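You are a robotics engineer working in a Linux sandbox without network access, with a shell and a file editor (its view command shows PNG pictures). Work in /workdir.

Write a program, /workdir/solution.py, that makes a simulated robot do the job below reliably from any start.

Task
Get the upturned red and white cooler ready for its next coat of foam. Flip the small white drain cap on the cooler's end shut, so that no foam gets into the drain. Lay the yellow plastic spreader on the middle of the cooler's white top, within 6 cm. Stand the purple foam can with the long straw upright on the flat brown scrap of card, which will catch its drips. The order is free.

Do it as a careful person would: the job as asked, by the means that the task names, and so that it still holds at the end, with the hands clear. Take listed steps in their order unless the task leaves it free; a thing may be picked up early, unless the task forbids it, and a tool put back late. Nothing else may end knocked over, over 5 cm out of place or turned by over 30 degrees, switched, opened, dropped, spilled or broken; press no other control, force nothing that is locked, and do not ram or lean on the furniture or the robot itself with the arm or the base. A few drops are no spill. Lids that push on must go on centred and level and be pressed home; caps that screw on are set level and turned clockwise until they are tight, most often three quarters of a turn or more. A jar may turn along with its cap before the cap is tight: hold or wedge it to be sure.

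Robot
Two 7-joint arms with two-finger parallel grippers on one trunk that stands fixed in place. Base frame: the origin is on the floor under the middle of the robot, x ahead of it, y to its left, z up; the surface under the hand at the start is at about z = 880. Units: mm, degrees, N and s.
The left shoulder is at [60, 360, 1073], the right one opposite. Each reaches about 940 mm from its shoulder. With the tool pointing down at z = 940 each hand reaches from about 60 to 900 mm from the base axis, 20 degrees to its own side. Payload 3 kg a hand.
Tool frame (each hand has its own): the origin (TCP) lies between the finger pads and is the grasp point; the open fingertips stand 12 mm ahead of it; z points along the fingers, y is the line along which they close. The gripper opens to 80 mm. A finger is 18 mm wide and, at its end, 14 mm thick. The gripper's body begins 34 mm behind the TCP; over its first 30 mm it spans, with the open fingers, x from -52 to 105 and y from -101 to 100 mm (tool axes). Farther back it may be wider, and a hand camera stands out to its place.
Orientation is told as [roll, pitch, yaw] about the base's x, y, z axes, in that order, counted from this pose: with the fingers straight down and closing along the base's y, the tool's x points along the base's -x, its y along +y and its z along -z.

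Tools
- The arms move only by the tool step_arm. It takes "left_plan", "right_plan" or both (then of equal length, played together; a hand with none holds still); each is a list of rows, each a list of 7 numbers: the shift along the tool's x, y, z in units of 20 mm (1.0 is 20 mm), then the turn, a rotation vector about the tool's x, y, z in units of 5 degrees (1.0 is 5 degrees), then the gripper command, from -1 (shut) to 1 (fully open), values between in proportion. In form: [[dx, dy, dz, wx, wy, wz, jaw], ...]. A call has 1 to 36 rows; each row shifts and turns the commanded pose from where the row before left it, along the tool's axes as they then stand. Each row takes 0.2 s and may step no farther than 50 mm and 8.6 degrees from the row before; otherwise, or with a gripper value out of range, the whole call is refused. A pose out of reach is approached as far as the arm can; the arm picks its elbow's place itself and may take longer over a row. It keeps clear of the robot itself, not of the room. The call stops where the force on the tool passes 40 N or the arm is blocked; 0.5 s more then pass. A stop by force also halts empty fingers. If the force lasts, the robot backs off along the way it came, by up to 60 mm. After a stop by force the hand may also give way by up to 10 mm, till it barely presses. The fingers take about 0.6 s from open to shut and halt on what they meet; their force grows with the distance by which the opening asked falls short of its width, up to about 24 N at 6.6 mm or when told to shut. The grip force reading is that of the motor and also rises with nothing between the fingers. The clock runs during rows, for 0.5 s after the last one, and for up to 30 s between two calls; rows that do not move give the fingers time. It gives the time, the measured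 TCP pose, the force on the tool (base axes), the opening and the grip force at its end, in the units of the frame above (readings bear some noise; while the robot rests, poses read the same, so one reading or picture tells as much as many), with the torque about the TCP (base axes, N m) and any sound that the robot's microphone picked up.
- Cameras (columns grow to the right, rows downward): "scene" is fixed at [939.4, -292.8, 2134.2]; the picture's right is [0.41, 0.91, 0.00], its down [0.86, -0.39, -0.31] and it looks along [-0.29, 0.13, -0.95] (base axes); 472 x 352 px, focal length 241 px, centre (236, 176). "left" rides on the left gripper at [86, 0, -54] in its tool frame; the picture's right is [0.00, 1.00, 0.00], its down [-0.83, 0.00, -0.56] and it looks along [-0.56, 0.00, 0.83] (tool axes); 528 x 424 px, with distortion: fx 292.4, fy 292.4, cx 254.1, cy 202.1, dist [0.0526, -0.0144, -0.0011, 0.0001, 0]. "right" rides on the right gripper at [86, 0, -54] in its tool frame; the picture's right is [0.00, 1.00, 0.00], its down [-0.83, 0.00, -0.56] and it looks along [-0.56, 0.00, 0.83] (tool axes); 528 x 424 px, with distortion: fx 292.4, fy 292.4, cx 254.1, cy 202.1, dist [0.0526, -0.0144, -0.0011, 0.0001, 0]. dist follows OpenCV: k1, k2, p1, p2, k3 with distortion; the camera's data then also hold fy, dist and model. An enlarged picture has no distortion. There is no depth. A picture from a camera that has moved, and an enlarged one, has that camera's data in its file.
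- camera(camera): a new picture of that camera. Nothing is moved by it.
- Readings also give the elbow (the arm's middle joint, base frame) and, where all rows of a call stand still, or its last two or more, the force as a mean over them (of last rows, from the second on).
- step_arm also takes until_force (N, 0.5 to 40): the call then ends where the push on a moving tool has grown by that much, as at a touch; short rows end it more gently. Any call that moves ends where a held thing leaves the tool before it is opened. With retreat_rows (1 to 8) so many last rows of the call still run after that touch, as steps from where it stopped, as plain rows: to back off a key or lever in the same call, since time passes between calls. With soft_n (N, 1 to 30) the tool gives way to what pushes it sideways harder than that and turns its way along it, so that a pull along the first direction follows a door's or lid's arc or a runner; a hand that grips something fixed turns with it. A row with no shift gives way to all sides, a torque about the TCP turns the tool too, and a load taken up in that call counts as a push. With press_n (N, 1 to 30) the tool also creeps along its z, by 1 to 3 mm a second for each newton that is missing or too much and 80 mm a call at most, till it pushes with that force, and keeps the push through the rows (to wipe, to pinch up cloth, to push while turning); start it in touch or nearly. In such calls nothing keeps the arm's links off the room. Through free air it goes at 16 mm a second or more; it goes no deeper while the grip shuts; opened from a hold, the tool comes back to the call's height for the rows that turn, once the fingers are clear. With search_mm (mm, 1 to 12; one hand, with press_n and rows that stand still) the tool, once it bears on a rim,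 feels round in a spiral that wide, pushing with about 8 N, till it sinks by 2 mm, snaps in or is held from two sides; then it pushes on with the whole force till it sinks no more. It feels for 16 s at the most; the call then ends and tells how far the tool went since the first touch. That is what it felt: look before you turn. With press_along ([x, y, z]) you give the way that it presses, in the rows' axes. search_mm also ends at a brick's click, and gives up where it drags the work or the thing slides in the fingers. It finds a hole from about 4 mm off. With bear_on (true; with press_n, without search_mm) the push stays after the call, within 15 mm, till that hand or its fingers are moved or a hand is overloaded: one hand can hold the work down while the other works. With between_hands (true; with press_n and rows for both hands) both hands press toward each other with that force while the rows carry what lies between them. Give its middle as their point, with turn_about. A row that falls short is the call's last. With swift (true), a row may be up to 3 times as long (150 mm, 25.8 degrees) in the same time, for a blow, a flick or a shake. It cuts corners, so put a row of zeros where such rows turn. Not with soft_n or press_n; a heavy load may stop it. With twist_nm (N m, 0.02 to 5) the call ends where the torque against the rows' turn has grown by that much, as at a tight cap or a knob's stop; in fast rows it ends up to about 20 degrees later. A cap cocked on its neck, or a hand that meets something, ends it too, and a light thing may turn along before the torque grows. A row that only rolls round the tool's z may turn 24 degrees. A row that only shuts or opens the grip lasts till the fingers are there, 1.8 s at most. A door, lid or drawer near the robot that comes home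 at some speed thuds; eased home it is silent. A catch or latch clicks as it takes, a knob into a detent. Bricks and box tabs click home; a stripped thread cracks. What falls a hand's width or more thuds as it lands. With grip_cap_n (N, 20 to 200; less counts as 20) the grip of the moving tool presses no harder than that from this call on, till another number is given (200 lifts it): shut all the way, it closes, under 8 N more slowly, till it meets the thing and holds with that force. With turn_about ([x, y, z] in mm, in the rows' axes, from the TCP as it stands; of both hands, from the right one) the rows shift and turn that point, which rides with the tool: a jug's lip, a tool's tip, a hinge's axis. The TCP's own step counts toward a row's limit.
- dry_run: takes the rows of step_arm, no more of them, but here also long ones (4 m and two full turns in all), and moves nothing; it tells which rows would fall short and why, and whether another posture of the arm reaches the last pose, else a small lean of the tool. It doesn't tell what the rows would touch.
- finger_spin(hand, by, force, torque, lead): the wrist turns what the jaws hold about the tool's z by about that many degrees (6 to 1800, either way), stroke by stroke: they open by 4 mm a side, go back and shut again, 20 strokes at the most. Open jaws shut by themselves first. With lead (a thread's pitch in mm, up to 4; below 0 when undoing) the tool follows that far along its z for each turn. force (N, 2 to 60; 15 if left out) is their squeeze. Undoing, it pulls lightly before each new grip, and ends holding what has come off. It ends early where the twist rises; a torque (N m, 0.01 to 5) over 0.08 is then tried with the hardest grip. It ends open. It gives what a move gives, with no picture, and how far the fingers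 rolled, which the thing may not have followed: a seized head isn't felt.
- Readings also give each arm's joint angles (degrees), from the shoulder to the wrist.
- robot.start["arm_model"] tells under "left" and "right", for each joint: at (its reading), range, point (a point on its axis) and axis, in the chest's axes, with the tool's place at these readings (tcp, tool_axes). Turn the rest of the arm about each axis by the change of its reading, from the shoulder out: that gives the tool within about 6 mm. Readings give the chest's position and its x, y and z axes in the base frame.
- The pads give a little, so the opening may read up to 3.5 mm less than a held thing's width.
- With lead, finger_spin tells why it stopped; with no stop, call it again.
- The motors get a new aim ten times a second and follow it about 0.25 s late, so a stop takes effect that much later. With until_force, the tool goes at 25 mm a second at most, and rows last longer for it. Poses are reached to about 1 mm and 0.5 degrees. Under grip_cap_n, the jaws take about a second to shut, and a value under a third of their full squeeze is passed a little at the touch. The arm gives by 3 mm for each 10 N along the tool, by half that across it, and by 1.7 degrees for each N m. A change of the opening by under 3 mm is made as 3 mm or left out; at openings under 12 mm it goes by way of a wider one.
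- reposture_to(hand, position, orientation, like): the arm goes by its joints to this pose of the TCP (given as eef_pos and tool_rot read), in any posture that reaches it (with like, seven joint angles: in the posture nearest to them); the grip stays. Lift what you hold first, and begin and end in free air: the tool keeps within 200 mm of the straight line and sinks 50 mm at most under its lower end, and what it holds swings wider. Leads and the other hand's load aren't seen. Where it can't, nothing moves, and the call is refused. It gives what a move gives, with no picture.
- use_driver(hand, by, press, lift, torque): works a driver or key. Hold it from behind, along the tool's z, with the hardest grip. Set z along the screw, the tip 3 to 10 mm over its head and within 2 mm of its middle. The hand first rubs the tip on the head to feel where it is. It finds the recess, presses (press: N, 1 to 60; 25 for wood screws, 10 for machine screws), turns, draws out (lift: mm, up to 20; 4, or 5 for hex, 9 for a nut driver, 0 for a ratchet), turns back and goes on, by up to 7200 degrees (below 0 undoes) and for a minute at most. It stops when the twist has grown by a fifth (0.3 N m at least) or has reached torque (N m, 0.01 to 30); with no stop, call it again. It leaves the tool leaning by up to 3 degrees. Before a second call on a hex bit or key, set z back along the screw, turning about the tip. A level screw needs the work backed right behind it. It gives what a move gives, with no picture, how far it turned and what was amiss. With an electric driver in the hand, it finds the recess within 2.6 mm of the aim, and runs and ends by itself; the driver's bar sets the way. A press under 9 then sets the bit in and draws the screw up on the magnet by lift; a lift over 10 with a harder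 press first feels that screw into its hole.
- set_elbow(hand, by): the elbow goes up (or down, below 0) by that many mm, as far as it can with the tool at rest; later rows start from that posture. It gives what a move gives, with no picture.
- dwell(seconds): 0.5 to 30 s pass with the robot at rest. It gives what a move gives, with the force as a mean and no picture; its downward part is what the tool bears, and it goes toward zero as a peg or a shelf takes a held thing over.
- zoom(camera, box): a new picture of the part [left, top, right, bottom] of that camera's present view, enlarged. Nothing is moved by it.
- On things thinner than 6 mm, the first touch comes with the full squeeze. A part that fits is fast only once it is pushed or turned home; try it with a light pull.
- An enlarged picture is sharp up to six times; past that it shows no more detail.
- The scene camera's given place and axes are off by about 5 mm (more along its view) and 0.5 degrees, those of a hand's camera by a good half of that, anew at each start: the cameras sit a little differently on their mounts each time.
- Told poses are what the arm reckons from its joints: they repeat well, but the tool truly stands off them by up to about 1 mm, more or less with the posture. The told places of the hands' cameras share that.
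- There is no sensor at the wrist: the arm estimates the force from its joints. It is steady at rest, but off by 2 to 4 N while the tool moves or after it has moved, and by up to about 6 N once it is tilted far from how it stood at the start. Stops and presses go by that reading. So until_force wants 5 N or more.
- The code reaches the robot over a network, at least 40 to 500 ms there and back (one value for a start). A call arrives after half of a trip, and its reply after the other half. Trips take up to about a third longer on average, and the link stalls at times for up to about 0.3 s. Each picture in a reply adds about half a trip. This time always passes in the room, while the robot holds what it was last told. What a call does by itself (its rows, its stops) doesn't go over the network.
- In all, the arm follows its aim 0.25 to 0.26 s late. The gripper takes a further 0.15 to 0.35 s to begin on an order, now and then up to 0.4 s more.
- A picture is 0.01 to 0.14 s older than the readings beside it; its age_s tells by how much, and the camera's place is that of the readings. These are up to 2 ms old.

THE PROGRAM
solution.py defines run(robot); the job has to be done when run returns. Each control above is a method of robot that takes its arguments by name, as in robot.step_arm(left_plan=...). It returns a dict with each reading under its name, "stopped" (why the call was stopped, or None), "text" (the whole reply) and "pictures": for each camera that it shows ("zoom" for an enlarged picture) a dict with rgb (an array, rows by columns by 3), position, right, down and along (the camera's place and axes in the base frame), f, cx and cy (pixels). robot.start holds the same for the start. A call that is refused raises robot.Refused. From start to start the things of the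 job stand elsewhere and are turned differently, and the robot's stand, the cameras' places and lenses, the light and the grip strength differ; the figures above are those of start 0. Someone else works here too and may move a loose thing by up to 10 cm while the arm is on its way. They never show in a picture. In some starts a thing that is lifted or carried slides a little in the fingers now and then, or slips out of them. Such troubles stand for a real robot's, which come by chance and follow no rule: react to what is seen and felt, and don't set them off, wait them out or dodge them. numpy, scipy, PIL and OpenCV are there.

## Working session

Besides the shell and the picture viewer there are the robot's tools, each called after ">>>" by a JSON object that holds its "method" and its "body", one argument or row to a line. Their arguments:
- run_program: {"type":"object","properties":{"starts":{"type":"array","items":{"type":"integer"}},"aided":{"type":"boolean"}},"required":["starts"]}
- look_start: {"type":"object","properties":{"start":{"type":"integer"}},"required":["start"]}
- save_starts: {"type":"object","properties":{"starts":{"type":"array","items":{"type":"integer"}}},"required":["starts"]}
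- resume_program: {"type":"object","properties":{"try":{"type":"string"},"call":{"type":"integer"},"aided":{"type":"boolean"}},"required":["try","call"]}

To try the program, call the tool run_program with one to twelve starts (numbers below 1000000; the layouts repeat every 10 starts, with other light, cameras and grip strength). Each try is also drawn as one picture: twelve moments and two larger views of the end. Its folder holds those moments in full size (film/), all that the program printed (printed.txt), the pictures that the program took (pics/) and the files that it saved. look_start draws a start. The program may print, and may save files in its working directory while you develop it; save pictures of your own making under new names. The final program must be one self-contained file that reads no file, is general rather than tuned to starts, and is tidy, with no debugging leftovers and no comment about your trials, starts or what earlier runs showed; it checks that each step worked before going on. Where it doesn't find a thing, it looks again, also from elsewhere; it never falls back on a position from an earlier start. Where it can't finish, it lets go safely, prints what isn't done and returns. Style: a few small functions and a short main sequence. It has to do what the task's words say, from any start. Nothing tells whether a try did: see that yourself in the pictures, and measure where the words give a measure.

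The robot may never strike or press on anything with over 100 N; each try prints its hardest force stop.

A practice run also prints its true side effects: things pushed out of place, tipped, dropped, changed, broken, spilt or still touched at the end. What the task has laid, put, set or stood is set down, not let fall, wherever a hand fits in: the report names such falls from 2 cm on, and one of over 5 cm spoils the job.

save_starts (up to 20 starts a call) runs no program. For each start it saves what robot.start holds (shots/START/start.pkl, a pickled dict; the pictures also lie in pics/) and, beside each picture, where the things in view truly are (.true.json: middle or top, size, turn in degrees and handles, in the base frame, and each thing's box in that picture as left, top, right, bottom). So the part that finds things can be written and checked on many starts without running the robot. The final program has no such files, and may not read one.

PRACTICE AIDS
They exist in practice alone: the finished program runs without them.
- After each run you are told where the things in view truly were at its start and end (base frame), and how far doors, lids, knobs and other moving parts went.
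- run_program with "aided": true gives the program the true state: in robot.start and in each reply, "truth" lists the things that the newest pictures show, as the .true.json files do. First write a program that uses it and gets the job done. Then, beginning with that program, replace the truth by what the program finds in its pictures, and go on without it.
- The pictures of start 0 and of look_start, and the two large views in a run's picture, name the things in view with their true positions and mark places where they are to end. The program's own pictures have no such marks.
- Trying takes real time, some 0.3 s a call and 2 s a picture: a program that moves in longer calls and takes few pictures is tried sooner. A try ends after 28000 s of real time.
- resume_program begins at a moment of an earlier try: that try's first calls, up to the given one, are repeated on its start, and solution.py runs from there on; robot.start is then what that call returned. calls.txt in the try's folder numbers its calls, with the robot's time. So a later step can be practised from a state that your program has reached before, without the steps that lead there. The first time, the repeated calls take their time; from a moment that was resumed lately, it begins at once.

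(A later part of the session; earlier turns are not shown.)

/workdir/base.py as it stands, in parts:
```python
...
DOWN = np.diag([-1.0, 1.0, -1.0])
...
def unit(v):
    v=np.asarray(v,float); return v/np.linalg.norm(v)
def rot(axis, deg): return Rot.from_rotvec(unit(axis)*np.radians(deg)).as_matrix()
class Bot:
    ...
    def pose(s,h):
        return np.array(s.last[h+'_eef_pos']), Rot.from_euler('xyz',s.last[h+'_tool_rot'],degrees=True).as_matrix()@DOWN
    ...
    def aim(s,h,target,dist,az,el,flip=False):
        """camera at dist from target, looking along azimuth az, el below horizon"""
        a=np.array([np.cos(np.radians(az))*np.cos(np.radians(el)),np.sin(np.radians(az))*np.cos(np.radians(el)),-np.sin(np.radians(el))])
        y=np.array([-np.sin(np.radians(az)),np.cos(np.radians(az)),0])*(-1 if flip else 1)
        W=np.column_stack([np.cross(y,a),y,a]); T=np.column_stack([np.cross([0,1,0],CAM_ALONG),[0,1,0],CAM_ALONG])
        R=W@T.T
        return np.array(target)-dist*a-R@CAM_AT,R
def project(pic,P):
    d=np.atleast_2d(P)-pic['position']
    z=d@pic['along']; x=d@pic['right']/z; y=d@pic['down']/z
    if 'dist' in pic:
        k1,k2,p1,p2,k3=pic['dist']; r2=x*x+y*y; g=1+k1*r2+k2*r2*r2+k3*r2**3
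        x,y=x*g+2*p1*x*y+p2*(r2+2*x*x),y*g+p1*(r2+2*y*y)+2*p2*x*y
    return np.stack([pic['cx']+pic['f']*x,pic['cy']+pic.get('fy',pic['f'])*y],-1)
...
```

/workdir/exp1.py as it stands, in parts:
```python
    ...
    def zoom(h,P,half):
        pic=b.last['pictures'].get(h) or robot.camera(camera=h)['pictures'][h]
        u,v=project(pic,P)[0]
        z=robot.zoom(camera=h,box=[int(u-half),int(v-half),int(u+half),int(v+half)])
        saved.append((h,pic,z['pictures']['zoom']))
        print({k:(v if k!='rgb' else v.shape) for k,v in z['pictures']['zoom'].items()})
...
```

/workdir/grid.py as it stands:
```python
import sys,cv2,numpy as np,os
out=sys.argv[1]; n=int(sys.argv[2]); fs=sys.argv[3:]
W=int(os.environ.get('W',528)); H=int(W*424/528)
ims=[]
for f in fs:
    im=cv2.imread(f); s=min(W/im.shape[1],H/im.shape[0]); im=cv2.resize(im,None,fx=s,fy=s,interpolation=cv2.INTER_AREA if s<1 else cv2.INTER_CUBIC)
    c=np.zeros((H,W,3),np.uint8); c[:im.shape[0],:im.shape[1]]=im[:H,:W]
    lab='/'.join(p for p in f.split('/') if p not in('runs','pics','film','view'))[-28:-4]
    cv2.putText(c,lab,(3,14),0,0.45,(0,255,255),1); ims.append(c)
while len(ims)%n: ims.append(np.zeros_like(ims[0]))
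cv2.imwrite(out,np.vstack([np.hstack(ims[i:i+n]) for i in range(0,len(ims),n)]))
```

View /workdir/view/a.png

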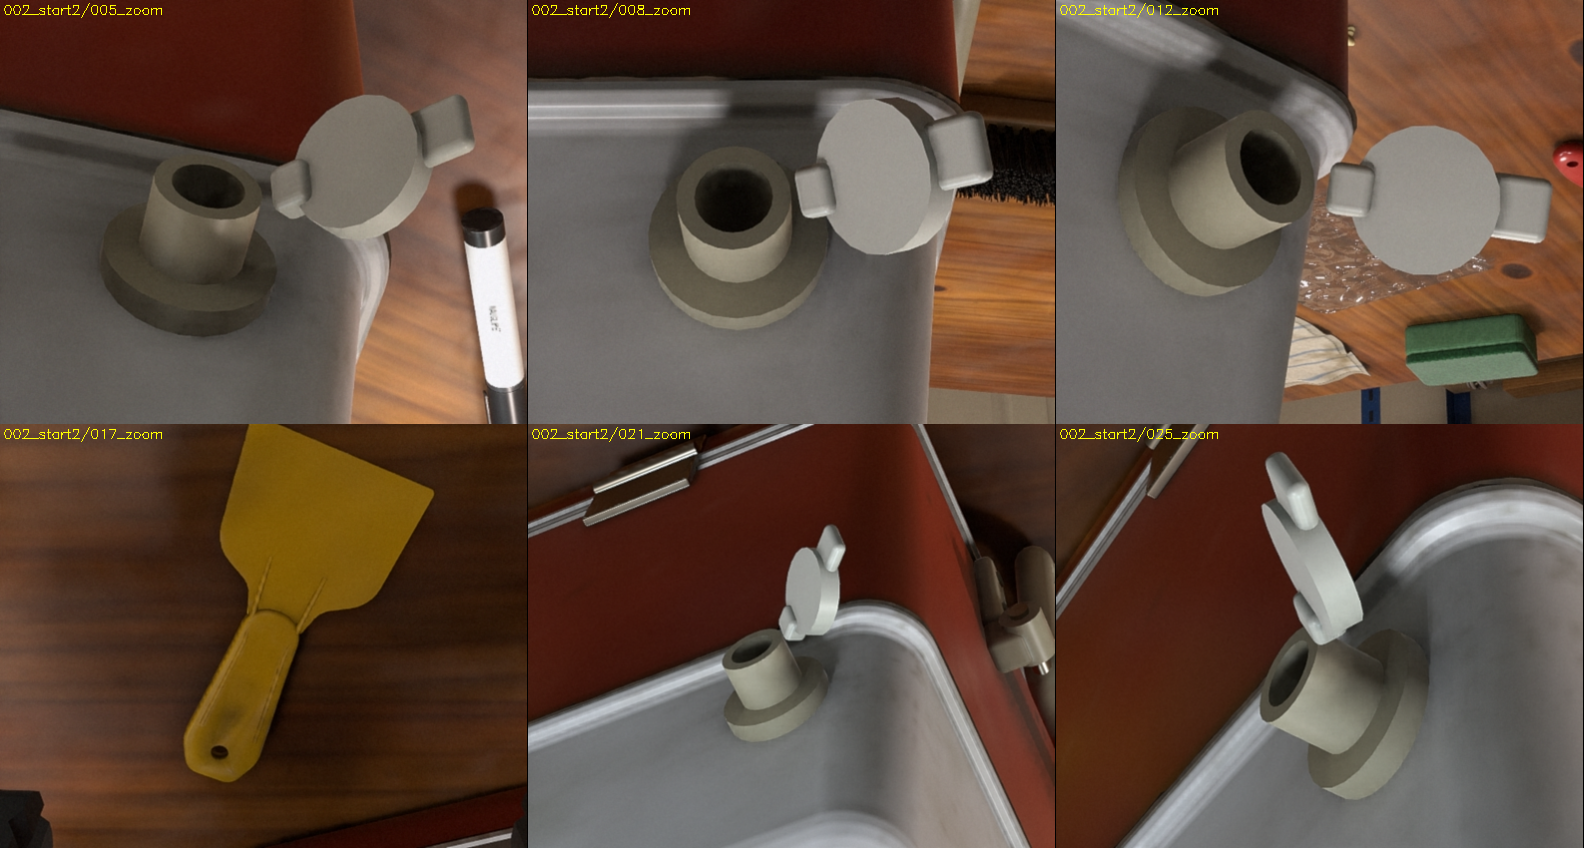

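```bash
cd /workdir; cat > dev.py <<'E'
import json,cv2,numpy as np,pickle,glob
def load(f):
    f=f[:-4] if f.endswith('.png') else f
    p={k:(np.array(v) if isinstance(v,list) else v) for k,v in json.load(open(f+'.json')).items()}
    p['rgb']=cv2.imread(f+'.png')[:,:,::-1].copy(); return p
def ray(p,uv):
    uv=np.atleast_2d(np.array(uv,float))
    xy=np.stack([(uv[:,0]-p['cx'])/p['f'],(uv[:,1]-p['cy'])/p.get('fy',p['f'])],-1)
    if 'dist' in p: xy=cv2.undistortPoints(xy[:,None],np.eye(3),np.array(p['dist'],float))[:,0]
    d=p['along']+xy[:,:1]*p['right']+xy[:,1:]*p['down']; return d/np.linalg.norm(d,axis=1,keepdims=True)
def tri(obs):
    A=np.zeros((3,3));b=np.zeros(3)
    for p,uv in obs:
        d=ray(p,uv)[0];M=np.eye(3)-np.outer(d,d);A+=M;b+=M@p['position']
    X=np.linalg.solve(A,b)
    return X,[round(float(np.linalg.norm(np.cross(ray(p,uv)[0],X-p['position']))),1) for p,uv in obs]
def onz(p,uv,z):
    d=ray(p,uv); return p['position']+d*((z-p['position'][2])/d[:,2:])
def start_truth(s):
    T={}
    for c in ['scene','left','right']:
        for t in json.load(open(f'/workdir/shots/{s}/pics/000_{c}.true.json'))['things']: T.setdefault(t['name'],t)
    return T
E
cat > t1.py <<'E'
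from dev import *
from base import *
P={k:load(f'runs/002_start2/pics/{k:03d}_zoom') for k in (5,8,12,17,21,25)}
piv=np.array([623,27,1130.]); t=np.array([np.cos(np.radians(106)),np.sin(np.radians(106)),0]); up=unit([0.233,0.067,0.97]); n=np.cross(t,up)*-1
print(n)
F=np.column_stack([t,n,up])
def show(name,obs):
    X,e=tri([(P[k],uv) for k,uv in obs.items()]); print(name,X.round(1),((X-piv)@F).round(1),e); return X
show('bore',{5:(208,186),8:(205,199),12:(214,166)})
show('bore L',{21:(225,227),25:(232,253)})
show('disc in',{5:(355,161),8:(345,177),12:(371,200)})
show('hinge',{5:(290,188),8:(287,192),12:(295,189)})
show('tab',{5:(447,130),8:(430,148),12:(470,209)})
show('flange',{5:(188,257),8:(210,238),12:(155,201)})
s=P[17]
pts={'tipR':(434,68),'shR':(360,183),'shL':(221,112),'neckL':(248,180),'neckR':(302,200),'end':(212,352),'hole':(219,327),'wL':(186,310),'wR':(262,338)}
c=np.array([610,-262]);a=np.radians(158);M=np.array([[np.cos(a),np.sin(a)],[-np.sin(a),np.cos(a)]])
for k,uv in pts.items(): print(k,(M@(onz(s,uv,883)[0,:2]-c)).round(1))
# rectified spreader
g=np.mgrid[-50:50:0.2,-90:90:0.2]; W=np.stack([g[1],g[0]],-1)@M+c; W=np.dstack([W,np.full(W.shape[:2],883.)])
uv=project(s,W.reshape(-1,3)).reshape(*W.shape[:2],2).astype(np.float32)
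im=cv2.remap(s['rgb'],uv[...,0],uv[...,1],1)[:,:,::-1].copy(); im=cv2.convertScaleAbs(im,alpha=1.8)
for x in range(0,900,50): cv2.line(im,(x,0),(x,499),(255,255,255) if x==450 else (90,90,90),1)
for y in range(0,500,50): cv2.line(im,(0,y),(899,y),(255,255,255) if y==250 else (90,90,90),1)
cv2.imwrite('view/a.png',im)
E
python3 t1.py; python3 grid.py view/b.png 3 runs/002_start2/pics/004_right.png runs/002_start2/pics/007_right.png runs/002_start2/pics/016_right.png runs/002_start2/film/04_10s.png runs/002_start2/film/06_16s.png runs/002_start2/film/11_23s.png
```

```text
[-0.932574   -0.26741129  0.24248072]
bore [ 626.4   17.9 1126.2] [-9.6 -1.7 -3.5] [0.4, 1.1, 0.7]
bore L [ 627.6   15.4 1126.8] [-12.5  -2.   -2.8] [0.8, 0.8]
disc in [ 608.8   34.8 1128.9] [11.4 10.9 -3.8] [0.2, 0.8, 0.7]
hinge [ 619.1   29.2 1127.1] [ 3.1  2.3 -3.6] [0.2, 0.9, 0.8]
tab [ 596.3   43.2 1129.8] [22.9 20.6 -5.3] [0.3, 0.5, 0.6]
flange [ 640.    21.9 1126.8] [ -9.6 -15.3   0.6] [0.6, 0.9, 0.4]
tipR [ 79.2 -38.5]
shR [ 26.4 -31.8]
shL [32.3 31.3]
neckL [10.2 11.1]
neckR [ 10.7 -12.7]
end [-71.5  -3.8]
hole [-58.3  -2.2]
wL [-55.8  14.4]
wR [-56.2 -22. ]
```

View /workdir/view/a.png

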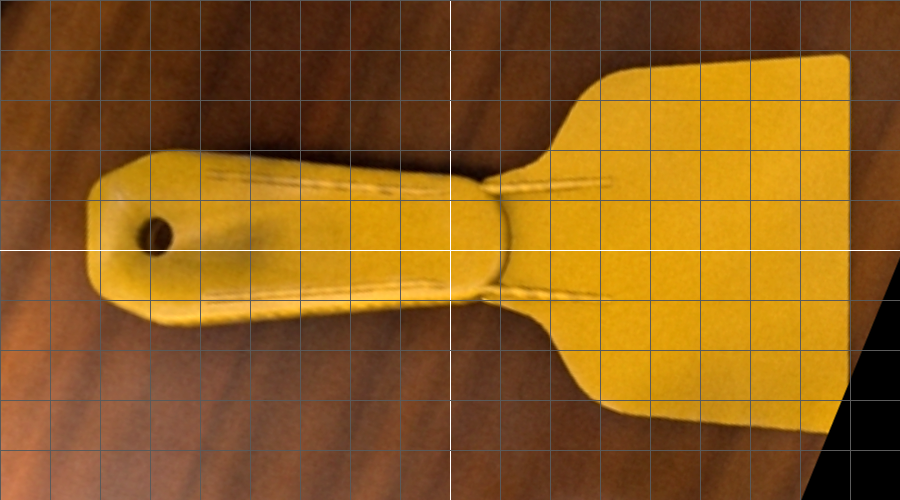

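View /workdir/view/b.png

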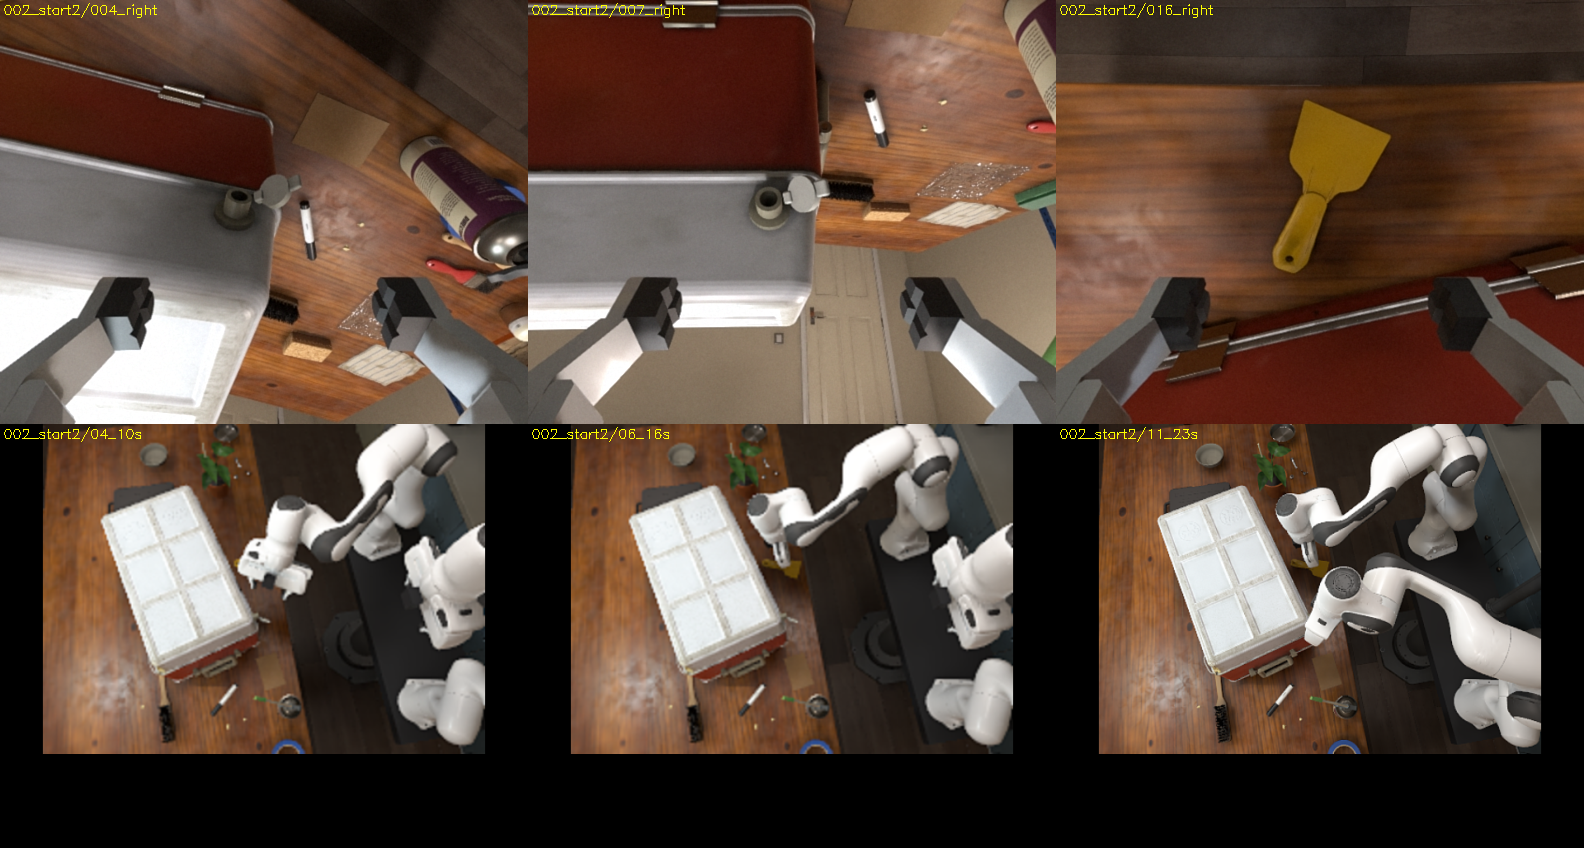

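```bash
cd /workdir
cat > kin.py <<'E'
import numpy as np
from scipy.spatial.transform import Rotation as Rot
class Kin:
    def __init__(s,start,h):
        m=start['arm_model'][h]; c=np.array(start['chest position'])
        s.q0=np.array(m['at']); s.rng=np.array(m['range']); s.pt=np.array(m['point'])+c; s.ax=np.array(m['axis']); s.ax/=np.linalg.norm(s.ax,axis=1,keepdims=True)
        s.tcp=np.array(m['tcp'])+c; s.R0=np.array(m['tool_axes']).T
    def fk(s,q):
        q=np.atleast_2d(q); N=len(q); R=np.tile(np.eye(3),(N,1,1)); t=np.zeros((N,3)); P=[];A=[]
        for i in range(7):
            P.append(R@s.pt[i]+t); A.append(R@s.ax[i])
            R=R@Rot.from_rotvec(np.radians(q[:,i]-s.q0[i])[:,None]*s.ax[i]).as_matrix()
            t=P[-1]-R@s.pt[i]
        return R@s.tcp+t,R@s.R0,np.stack(P,1),np.stack(A,1)
    def ik(s,p,Rt,q,it=40):
        q=np.atleast_2d(q).astype(float).copy()
        for _ in range(it):
            t,R,P,A=s.fk(q)
            e=np.concatenate([(p-t)/300,Rot.from_matrix(Rt@R.transpose(0,2,1)).as_rotvec()],1)
            J=np.concatenate([np.cross(A,t[:,None]-P)/300,A],2)
            e2=e*np.minimum(1,0.5/(np.linalg.norm(e,axis=1,keepdims=True)+1e-9))
            d=J@np.linalg.solve(J.transpose(0,2,1)@J+1e-3*np.eye(6),e2[...,None])
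            q=np.clip(q+np.degrees(d[...,0]),s.rng[:,0]+2,s.rng[:,1]-2)
        return q,np.linalg.norm(e,axis=1)*300
def level(az,tilt=0,flip=False):
    a=np.radians(az);t=np.radians(tilt)
    z=np.array([np.cos(a)*np.cos(t),np.sin(a)*np.cos(t),-np.sin(t)]); y=np.array([np.sin(a),-np.cos(a),0])*(-1 if flip else 1)
    return np.column_stack([np.cross(y,z),y,z])
E
cat > t2.py <<'E'
from kin import *
import pickle
np.set_printoptions(suppress=True,precision=0,linewidth=150)
d=pickle.load(open('shots/0/start.pkl','rb'))
rng=np.random.default_rng(0)
for h,p in [('left',(384,352,1030)),('left',(490,221,1030))]:
  k=Kin(d,h)
  for az in (0,-30,-60):
    for flip in (0,1):
        q,e=k.ik(np.array(p),level(az,0,flip),rng.uniform(k.rng[:,0],k.rng[:,1],(300,7)),60)
        q=q[e<1]
        m=np.minimum(q-k.rng[:,0],k.rng[:,1]-q).min(1)
        o=np.argsort(-m)[:3]
        print(h,p,az,flip,level(az,0,flip)[2,0],len(q))
        for i in o: t,R,P,A=k.fk(q[i]); print('    ',q[i],m[i].round(),P[0,3],P[0,4])
E
python3 t2.py
```

```text
left (384, 352, 1030) 0 0 1.0 0
left (384, 352, 1030) 0 1 -1.0 0
left (384, 352, 1030) -30 0 1.0 48
     [  39.  -92. -117.  167. -156.   -4. -141.] 7.0 [-140.  613. 1021.] [232. 503. 961.]
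     [-141.   92.   63.  167. -156.   -4. -141.] 7.0 [-140.  613. 1022.] [232. 504. 962.]
     [ 38. -92. -91. 168. 152.  -4. -64.] 6.0 [-136.  621. 1059.] [ 244.  524. 1069.]
left (384, 352, 1030) -30 1 -1.0 34
     [-142.   92.   61.  168. -153.   -4.   34.] 6.0 [-141.  611. 1019.] [229. 498. 957.]
     [-141.   92.   64.  167. -158.   -4.   42.] 6.0 [-139.  614. 1023.] [234. 506. 964.]
     [-141.   92.   64.  167. -159.   -4.   43.] 5.0 [-139.  614. 1023.] [235. 507. 965.]
left (384, 352, 1030) -60 0 1.0 59
     [-89. -29.  50. 169.  90. 115.  28.] 5.0 [ 120.  251. 1375.] [ 244.  510. 1108.]
     [-91. -31.  52. 169.  91. 117.  28.] 5.0 [ 127.  244. 1371.] [ 244.  510. 1108.]
     [-86. -28.  47. 169.  89. 113.  28.] 5.0 [ 114.  258. 1379.] [ 244.  510. 1108.]
left (384, 352, 1030) -60 1 -1.0 50
     [ -89.  -29.   50.  169.   90.  115. -152.] 5.0 [ 120.  251. 1375.] [ 244.  510. 1108.]
     [  93.   28. -132.  169.   89.  114. -152.] 5.0 [ 116.  256. 1377.] [ 244.  510. 1108.]
     [ -80.  -25.   41.  169.   88.  110. -152.] 5.0 [  99.  274. 1386.] [ 244.  510. 1108.]
left (490, 221, 1030) 0 0 1.0 75
     [ 138.   57.  -99.  160. -149.   33.   33.] 14.0 [ -76.  125. 1255.] [ 283.  173. 1104.]
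     [ 139.   52. -102.  161. -147.   36.   27.] 13.0 [ -67.  144. 1282.] [ 283.  181. 1109.]
     [ -41.  -51.   78.  161. -147.   37.   26.] 13.0 [ -67.  145. 1284.] [ 283.  182. 1109.]
left (490, 221, 1030) 0 1 -1.0 62
     [ -43.  -61.   82.  159. -150.   32. -143.] 14.0 [ -82.  115. 1236.] [ 283.  167. 1100.]
     [ -43.  -63.   83.  159. -150.   31. -140.] 14.0 [ -84.  111. 1227.] [ 283.  165. 1098.]
     [ 140.   51. -103.  161. -147.   37. -154.] 13.0 [ -65.  148. 1287.] [ 283.  183. 1110.]
left (490, 221, 1030) -30 0 1.0 23
     [-116.   32.  120.  165.  155.   50.  -13.] 9.0 [  66.  511. 1362.] [ 320.  341. 1116.]
     [-119.   30.  124.  165.  156.   51.  -10.] 8.0 [  63.  495. 1370.] [ 318.  337. 1117.]
     [-123.   27.  129.  165.  156.   52.   -7.] 8.0 [  60.  478. 1377.] [ 316.  334. 1117.]
left (490, 221, 1030) -30 1 -1.0 20
     [-111.   38.  113.  164.  155.   47. -199.] 9.0 [  72.  543. 1343.] [ 325.  349. 1113.]
     [  66.  -34.  -62.  165.  155.   49. -195.] 9.0 [  68.  522. 1357.] [ 322.  344. 1115.]
     [  53.  -26.  -46.  166.  156.   53. -185.] 8.0 [  57.  465. 1382.] [ 314.  331. 1118.]
left (490, 221, 1030) -60 0 1.0 133
     [ 79. -59. -81. 156.  96.  26.  14.] 18.0 [  91.  634. 1249.] [ 368.  390. 1115.]
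     [-102.   54.  100.  157.   98.   30.   15.] 17.0 [  89.  618. 1271.] [ 367.  389. 1115.]
     [-104.   46.  102.  157.  100.   37.   16.] 17.0 [  86.  589. 1305.] [ 365.  388. 1114.]
left (490, 221, 1030) -60 1 -1.0 140
     [  83.  -78.  -82.  156.   90.    8. -168.] 18.0 [ 101.  675. 1148.] [ 371.  391. 1116.]
     [ -98.   72.   98.  156.   92.   14. -168.] 18.0 [  97.  665. 1184.] [ 370.  391. 1116.]
     [  80.  -62.  -81.  156.   95.   22. -167.] 18.0 [  92.  644. 1230.] [ 369.  390. 1116.]
```

```bash
cd /workdir; cat > exp2.py <<'E'
def run(robot):
    b=Bot(robot); log=[]
    K={h:Kin(robot.start,h) for h in('left','right')}
    def q(h): return np.array(b.last[h+'_joint angles'])
    def go(h,p,R,**kw):
        p0,R0=b.pose(h); qq=q(h)[None]
        w=Rot.from_matrix(R0.T@R).as_rotvec()
        for f in np.linspace(0,1,21)[1:]:
            qq,e=K[h].ik(p0+(np.array(p)-p0)*f,R0@Rot.from_rotvec(w*f).as_matrix(),qq,6)
        b.go(h,p,R,**kw)
        print('   minnorm',qq[0].round(1),'elbow',K[h].fk(qq)[2][0,3].round(),'real',b.last[h+'_elbow'],'fk err',(K[h].fk(q(h))[0][0]-b.pose(h)[0]).round(1))
    def repo(h,like):
        t,R,_,_=K[h].fk(like)
        try:
            b.last=robot.reposture_to(hand=h,position=[float(x) for x in t[0]],orientation=[float(x) for x in Rot.from_matrix(R[0]@DOWN).as_euler('xyz',degrees=True)],like=[float(x) for x in like])
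            print('repo',np.round(like),q(h),b.last['t'],b.last['stopped'],b.last['text'].split('t: ')[0][:300])
        except robot.Refused as e: print('refused',e)
    def shot(h): robot.camera(camera=h)
    # clutter
    p,R=b.aim('left',[600,650,900],450,60,30); go('left',[350,300,1350],R); shot('left')
    p,R=b.aim('right',[600,-600,1000],450,-50,25); go('right',[380,-300,1350],R); shot('right')
    go('left',[330,500,1300],b.aim('left',[0,0,0],0,25,30)[1]); shot('left')
    go('right',[330,-500,1300],b.aim('left',[0,0,0],0,-5,25)[1]); shot('right')
    # hand shape: left hand seen by the right camera
    go('left',[400,200,1300],rot([0,0,1],0)@DOWN)
    p,R=b.aim('right',[400,200,1380],420,90,20); go('right',p,R); shot('right')
    go('left',[400,170,1300],rot([0,0,1],-90)@DOWN); shot('right')
    go('right',[330,-450,1350],DOWN)
    # folded postures
    qq,e=K['left'].ik(np.array([440,330,1330]),level(-60),np.array([79,-59,-81,156,96,26,14.]),80)
    print(qq,e); repo('left',qq[0])
    go('left',[440,330,1330],level(-60))
    go('left',[390,330,1330],level(-60))
    go('left',[390,330,1130],level(-60))
    go('left',[400,230,1130],level(-30))
    go('left',[400,230,1130],level(0))
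    go('left',[400,230,1330],level(0))
    print(robot.dry_run(left_plan=[[0,0,-10,0,0,0,1]])['text'])
E
cat base.py kin.py exp2.py > solution.py
```

```text
(no output)
```

>>> {"method": "run_program", "body": {
  "starts": [0]
}}

```text
start 0: the program ran to its end; ended at 36 s after 22 calls; force stops 0; side effects: none; picture: runs/003_start0/film.png
truly, at the start (base frame, mm): drain cap middle [562.0, 84.0, 1132.0], turned to 132.0 degrees (shut 0.0, open 140.0); plastic spreader middle [521.0, -327.0, 884.0], turned 120.0 degrees; steel-belted cooler middle [819.0, -115.0, 1052.0], turned 106.0 degrees; expanding foam can middle [629.0, 290.0, 987.0], turned 8.0 degrees; scrap card middle [530.0, 237.0, 881.0], turned -81.0 degrees; straw tip middle [539.0, 278.0, 1218.0], slid to 0.0 (shut 0.0, open 8.0)
truly, at the end (base frame, mm): plastic spreader middle [521.0, -327.0, 884.0], turned 120.0 degrees; steel-belted cooler middle [819.0, -115.0, 1052.0], turned 106.0 degrees; expanding foam can middle [629.0, 290.0, 987.0], turned 8.0 degrees; scrap card middle [530.0, 237.0, 881.0], turned -81.0 degrees; foam trigger middle [611.0, 288.0, 1133.0], slid to -0.0 (shut 0.0, open 4.0); masking tape middle [550.0, 500.0, 892.0], turned 90.0 degrees; drain end carrying handle middle [734.0, 173.0, 942.0], turned to -0.0 degrees (shut 0.0, open 168.0); lid middle [540.0, 670.0, 953.0], turned 90.0 degrees; marker pen middle [737.0, 281.0, 889.0], turned 42.0 degrees; crumb of old foam middle [735.0, 372.0, 884.0], turned 110.0 degrees; wooden paint paddle middle [615.0, 600.0, 886.0], turned 92.0 degrees; small white enamel tin middle [540.0, 670.0, 915.0], turned 90.0 degrees
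truly, parts that move: drain cap turns from 0 (shut) to 140 (open) degrees: 132 at the start, 132 to 132 on the way, 132 at the end; straw tip slides from 0 (shut) to 8 (open) mm: 0 at the start, 0 to 0 on the way, 0 at the end; foam trigger slides from 0 (shut) to 4 (open) mm: -0 at the start, -0 to -0 on the way, -0 at the end; cleaner spray bottle trigger turns from 0 (shut) to 20 (open) degrees: -0 at the start, -0 to -0 on the way, -0 at the end; drain end carrying handle turns from 0 (shut) to 168 (open) degrees: -0 at the start, -0 to -0 on the way, -0 at the end
170 1300] err [-0.1  0.2  0.7] 0.1 None F [-1.0, -1.7, 1.4] q [63.5, -31.2, -23.5, 112.2, -12.0, 96.7, -48.4] []
   minnorm [ 63.3 -31.2 -23.3 112.3 -11.9  96.6 -48.3] elbow [  45.  463. 1383.] real [45.2, 462.8, 1382.1] fk err [ 0.4  0.  -0.3]
go right [ 330 -450 1350] err [-1.  -0.9 -0.1] 0.1 None F [0.6, 0.9, 1.1] q [33.1, -49.4, -23.6, 112.9, -19.3, 112.8, 9.4] []
   minnorm [ 32.7 -49.1 -23.5 112.8 -19.  112.6   9.3] elbow [ -81. -490. 1337.] real [-82.0, -492.1, 1335.9] fk err [ 0.   0.2 -0.1]
[[ 41.71568673 -68.57113339 -38.70107382 151.39035102  52.22569869
   35.73387853  92.65576674]] [6.32123462e-13]
repo [ 42. -69. -39. 151.  52.  36.  93.] [ 15.3 -53.1 -26.  148.7  74.3  58.1  80.6] 28.4 None 
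go left [ 440  330 1330] err [0.  0.2 0.3] 0.5 None F [1.9, -7.5, 0.4] q [15.5, -52.8, -26.4, 148.4, 74.0, 58.7, 80.5] []
   minnorm [ 15.4 -53.  -26.2 148.6  74.2  58.3  80.4] elbow [-130.  450. 1322.] real [-130.0, 451.0, 1322.8] fk err [0.2 0.5 0.2]
go left [ 390  330 1330] err [ 0.7 -1.1 -1.3] 0.3 None F [3.1, -6.7, -1.2] q [9.8, -63.0, -23.5, 155.0, 71.3, 59.6, 85.8] []
   minnorm [ 10.1 -63.  -23.9 154.7  70.9  59.9  85.8] elbow [-178.  436. 1284.] real [-178.0, 434.7, 1284.1] fk err [ 0.   0.3 -0.1]
go left [ 390  330 1130] err [-1.1  0.3  1. ] 0.2 None F [2.3, -6.1, 0.8] q [10.8, -55.4, -40.4, 172.1, 71.3, 59.7, 56.4] []
   minnorm [ 11.2 -55.  -40.6 171.9  71.2  59.6  56.2] elbow [-148.  456. 1305.] real [-150.1, 453.9, 1304.0] fk err [-0.1 -0.3 -0.2]
go left [ 400  230 1130] err [-8.9 89.   1. ] 26.7 None F [2.7, -5.4, 0.9] q [-5.8, -50.1, -21.8, 173.7, 84.3, 69.6, 53.4] []
   minnorm [ 23.3 -58.5  -4.8 172.  159.1  26.7  14.7] elbow [-145.  456. 1308.] real [-135.0, 371.2, 1335.0] fk err [-0.2  0.3  0.1]
go left [ 400  230 1130] err [-8.2 88.4  1. ] 56.1 None F [3.1, -3.9, 1.1] q [-22.5, -47.0, -6.7, 173.8, 90.2, 81.6, 52.8] []
   minnorm [-23.  -88.4  79.3 165.8 162.    9.1  96.8] elbow [-199.  162. 1097.] real [-106.0, 302.0, 1348.0] fk err [-0.1  0.3 -0.5]
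go left [ 400  230 1330] err [  -7.5   88.3 -196.2] 56.6 None F [3.1, -4.0, 1.4] q [-20.2, -47.6, -8.4, 173.6, 89.8, 79.8, 53.3] []
   minnorm [-13.1 -64.9  43.1 148.4 122.4  -8.   95.9] elbow [-181.  246. 1262.] real [-112.0, 309.9, 1345.9] fk err [ 0.1 -0.  -0.1]
every row is in reach
```

```bash
cd /workdir; head -22 runs/003_start0/printed.txt | cut -c1-200;  python3 grid.py view/a.png 3 $(ls runs/003_start0/pics/*.png | tail -n +4)
```

```text
go left [ 350  300 1350] err [-0.3  0.9  0.1] 0.2 None F [-0.3, -3.7, -1.0] q [12.5, -45.1, 9.3, 120.5, -18.9, 98.6, 75.6] []
   minnorm [ 12.7 -44.9   9.3 120.4 -18.9  98.8  75.8] elbow [-104.  383. 1354.] real [-104.8, 382.9, 1354.0] fk err [0.2 0.1 0.1]
go right [ 380 -300 1350] err [-0.5 -0.4  0.2] 0.4 None F [0.3, 0.7, -0.3] q [0.9, -46.7, 15.0, 123.4, -16.1, 87.6, 61.6] []
   minnorm [  1.3 -46.6  14.8 123.5 -16.4  87.6  61.6] elbow [-115. -343. 1348.] real [-116.1, -340.9, 1347.9] fk err [0.  0.3 0.6]
go left [ 330  500 1300] err [-0.9 -0.6  0.1] 0.4 None F [-0.3, -1.9, 0.5] q [22.0, -68.2, -21.2, 137.5, -33.9, 86.3, 30.6] []
   minnorm [ 21.8 -68.2 -21.2 137.7 -34.   85.8  30.3] elbow [-175.  486. 1262.] real [-174.0, 487.0, 1261.8] fk err [-0.   0.3  0.1]
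go right [ 330 -500 1300] err [ 0.9  0.6 -1. ] 0.5 None F [-0.2, 2.0, 2.8] q [16.6, -71.4, -23.5, 141.0, -26.3, 77.0, 5.9] []
   minnorm [ 16.1 -71.4 -23.2 141.  -26.2  76.9   5.9] elbow [-195. -467. 1246.] real [-194.0, -470.1, 1245.9] fk err [-0.1 -0.5 -0.1]
go left [ 400  200 1300] err [-1.2  0.7  0.2] 0.4 None F [-1.4, -4.4, -1.0] q [41.9, -31.2, -11.3, 114.7, -6.1, 95.8, 31.7] []
   minnorm [ 42.4 -30.9 -11.7 114.4  -6.   95.9  31.7] elbow [   3.  435. 1386.] real [0.1, 434.8, 1385.0] fk err [ 0.1  0.4 -0.1]
go right [ 400.  -93. 1530.] err [-1.9 -1.8  1.3] 0.3 None F [1.1, -1.7, 0.9] q [78.3, -21.0, -36.0, 74.6, 13.9, 97.6, -43.8] []
   minnorm [ 79.6 -21.2 -36.7  74.8  13.3  97.3 -43.3] elbow [  99. -421. 1391.] real [96.9, -420.1, 1392.0] fk err [0.7 0.5 0.4]
go left [ 400  170 1300] err [-0.1  0.2  0.7] 0.1 None F [-1.0, -1.7, 1.4] q [63.5, -31.2, -23.5, 112.2, -12.0, 96.7, -48.4] []
   minnorm [ 63.3 -31.2 -23.3 112.3 -11.9  96.6 -48.3] elbow [  45.  463. 1383.] real [45.2, 462.8, 1382.1] fk err [ 0.4  0.  -0.3]
go right [ 330 -450 1350] err [-1.  -0.9 -0.1] 0.1 None F [0.6, 0.9, 1.1] q [33.1, -49.4, -23.6, 112.9, -19.3, 112.8, 9.4] []
   minnorm [ 32.7 -49.1 -23.5 112.8 -19.  112.6   9.3] elbow [ -81. -490. 1337.] real [-82.0, -492.1, 1335.9] fk err [ 0.   0.2 -0.1]
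[[ 41.71568673 -68.57113339 -38.70107382 151.39035102  52.22569869
   35.73387853  92.65576674]] [6.32123462e-13]
repo [ 42. -69. -39. 151.  52.  36.  93.] [ 15.3 -53.1 -26.  148.7  74.3  58.1  80.6] 28.4 None 
go left [ 440  330 1330] err [0.  0.2 0.3] 0.5 None F [1.9, -7.5, 0.4] q [15.5, -52.8, -26.4, 148.4, 74.0, 58.7, 80.5] []
```

View /workdir/view/a.png

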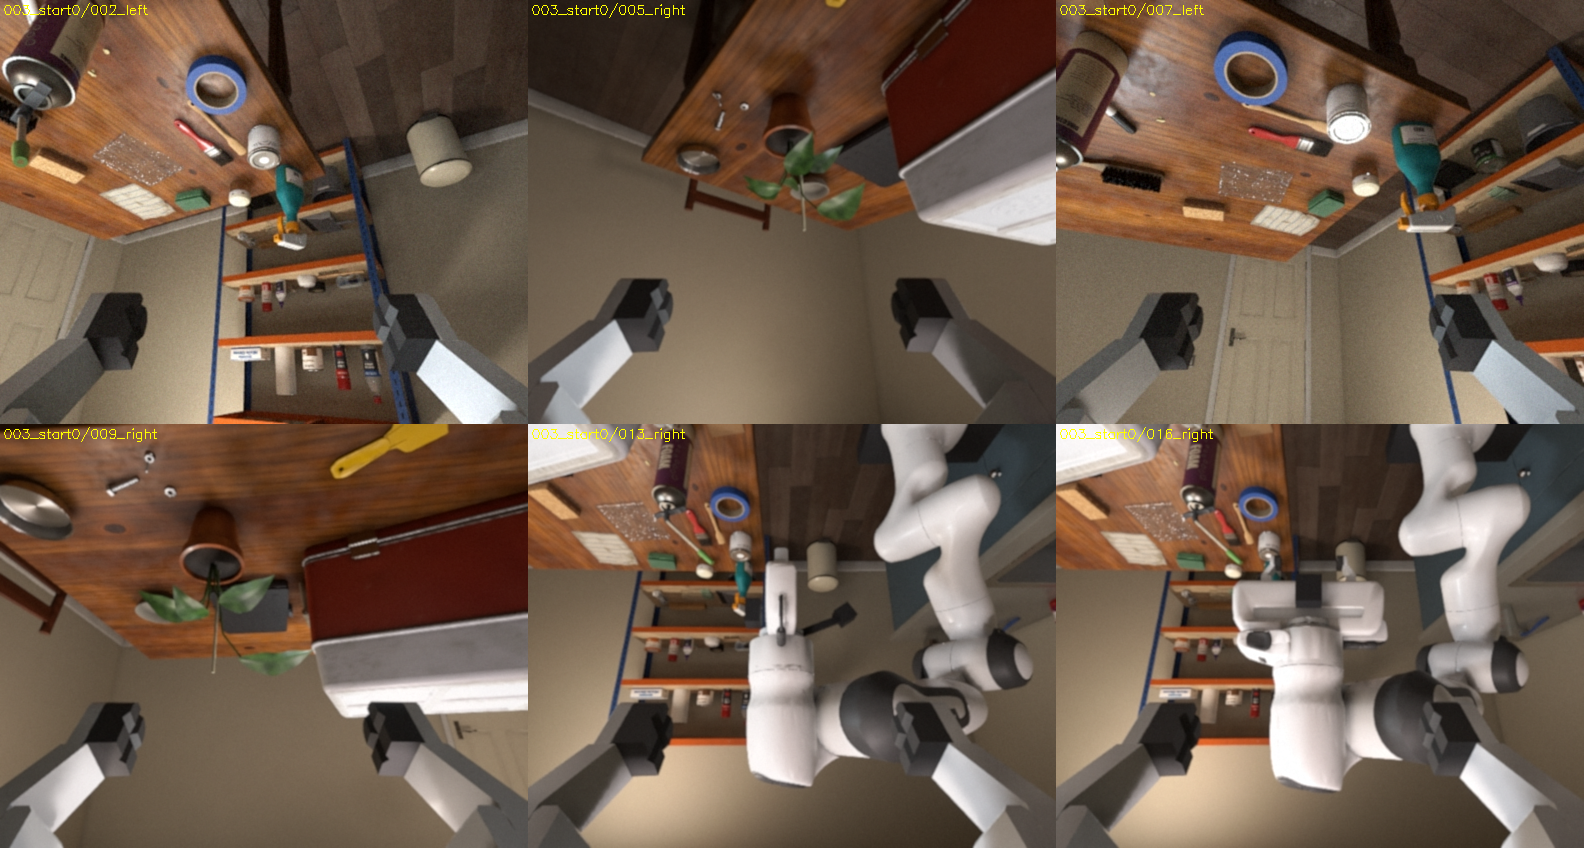

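```bash
cd /workdir
cat > t3.py <<'E'
from dev import *
from base import *
from kin import *
d=pickle.load(open('shots/0/start.pkl','rb'))
k=Kin(d,'left')
def balls(q):
    t,R,P,A=k.fk(q); t,R,P,A=t[0],R[0],P[0],A[0]
    E,W=P[3],P[4]; f=unit(A[4]*np.sign(A[4]@(W-E))); s=A[5]; z=R[:,2]
    B=[(E+60*A[3],58),(E-60*A[3],58),(W-300*f,60),(W-220*f,60),(W-140*f+80*s,35),(W-70*f+85*s,38),(W+80*s,52),(W,54),(t-245*z,50),(t-190*z,50),(t-135*z,48)]
    for p,r in [((0,70,-122),26),((88,0,-56),24),((55,0,-80),22)]+[((0,y,zz),26) for y in(-76,-38,0,38,76) for zz in(-59,-85)]: B.append((t+R@np.array(p),r))
    return B,t,R
ims=[]
for f,q in [('013',[41.9,-31.2,-11.3,114.7,-6.1,95.8,31.7]),('016',[63.5,-31.2,-23.5,112.2,-12.0,96.7,-48.4])]:
    p=load(f'runs/003_start0/pics/{f}_right'); im=cv2.resize(p['rgb'][:,:,::-1],None,fx=2,fy=2,interpolation=cv2.INTER_CUBIC)
    B,t,R=balls(np.array(q))
    for c,r in B:
        uv=project(p,c)[0]*2; cv2.circle(im,(int(uv[0]),int(uv[1])),int(2*r*p['f']/((c-p['position'])@p['along'])),(0,255,0),1)
    for x in(-52,105):
        uv=project(p,t+R@np.array([x,0,-34]))[0]*2; cv2.circle(im,(int(uv[0]),int(uv[1])),3,(0,0,255),-1)
    ims.append(im[:,280:])
cv2.imwrite('view/a.png',np.hstack(ims))
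E
python3 t3.py
```

```text
(no output)
```

View /workdir/view/a.png

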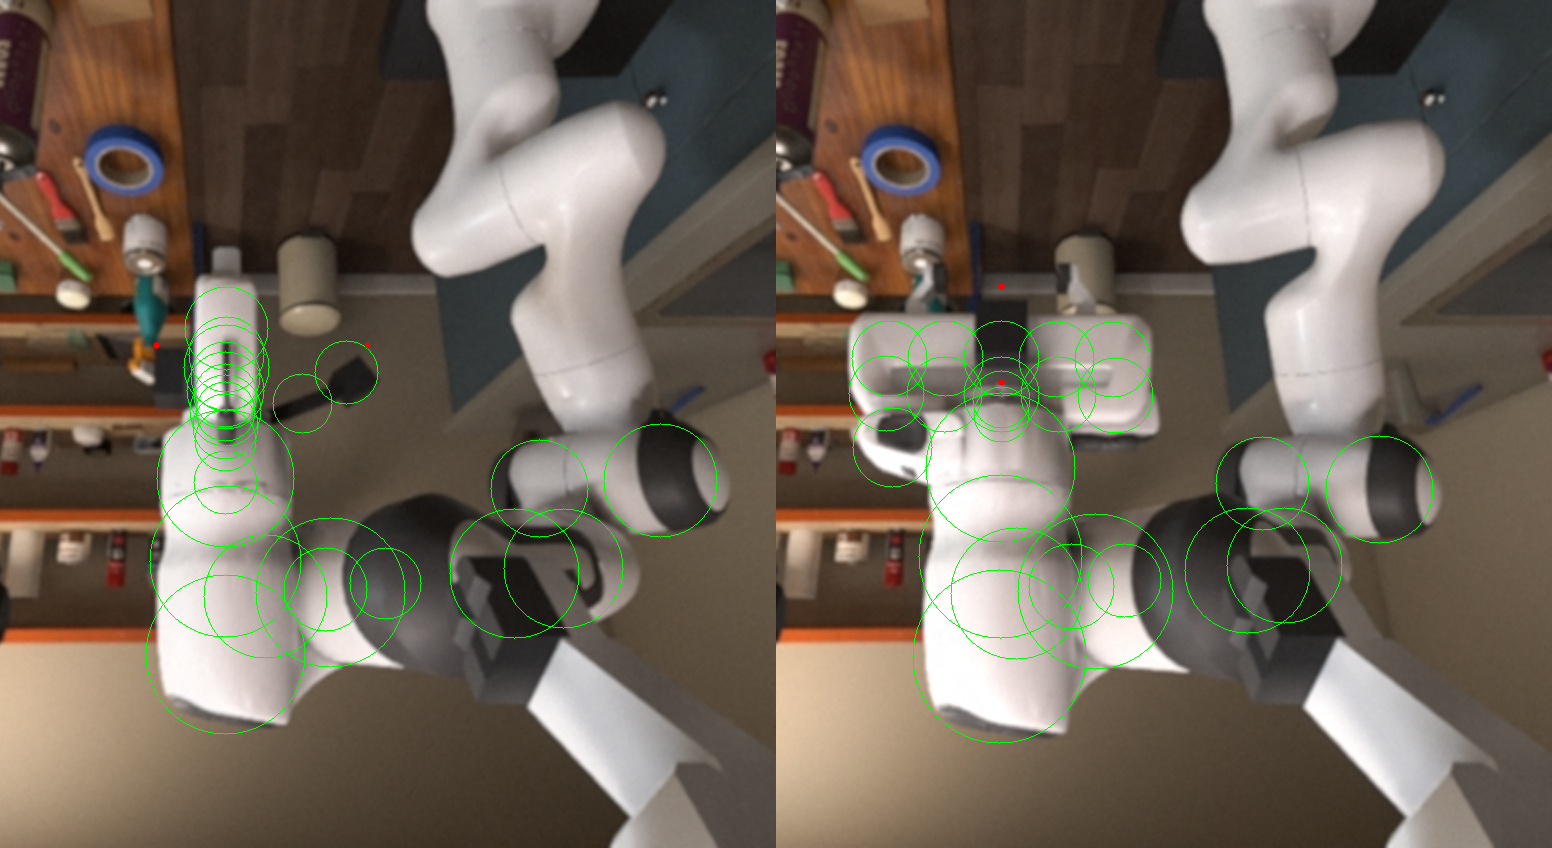

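```bash
cd /workdir; cat > t4.py <<'E'
from dev import *
from base import *
u=np.array([np.cos(np.radians(106)),np.sin(np.radians(106)),0]); v=np.array([np.cos(np.radians(196)),np.sin(np.radians(196)),0])
def rr(a,b,r,z,c):
    out=[]
    for i,(sx,sy) in enumerate([(1,1),(-1,1),(-1,-1),(1,-1)]):
        for t in np.radians(np.linspace(0,90,7)+90*i):
            out.append(c+u*(sx*(a-r)+r*np.cos(t))+v*(sy*(b-r)+r*np.sin(t))+[0,0,z])
    out=np.array(out+out[:1]); return np.concatenate([np.linspace(p,q,10) for p,q in zip(out,out[1:])])
ims=[]
for f,s,box in [('shots/3/pics/000_scene',3,(210,90,350,290)),('runs/002_start2/pics/004_right',2,(0,20,330,424)),('shots/5/pics/000_left',5,(0,0,300,340))]:
    p=load(f); c=np.array(start_truth(s)['steel-belted cooler']['centre'])+[1,-5,0]; c[2]=0
    k=800/(box[3]-box[1])
    im=cv2.resize(p['rgb'][box[1]:box[3],box[0]:box[2],::-1],None,fx=k,fy=k,interpolation=cv2.INTER_CUBIC)
    for (a,b,r,z),col in [((268,152,20,1192),(0,255,0)),((282,168,25,1105),(255,0,0)),((282,168,25,911),(0,255,255))]:
        uv=(project(p,rr(a,b,r,z,c))+0.5-box[:2])*k
        cv2.polylines(im,[uv.astype(np.int32)],True,col,1)
    ims.append(im[:800])
cv2.imwrite('view/a.png',np.hstack(ims))
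E
python3 t4.py
```

```text
(no output)
```

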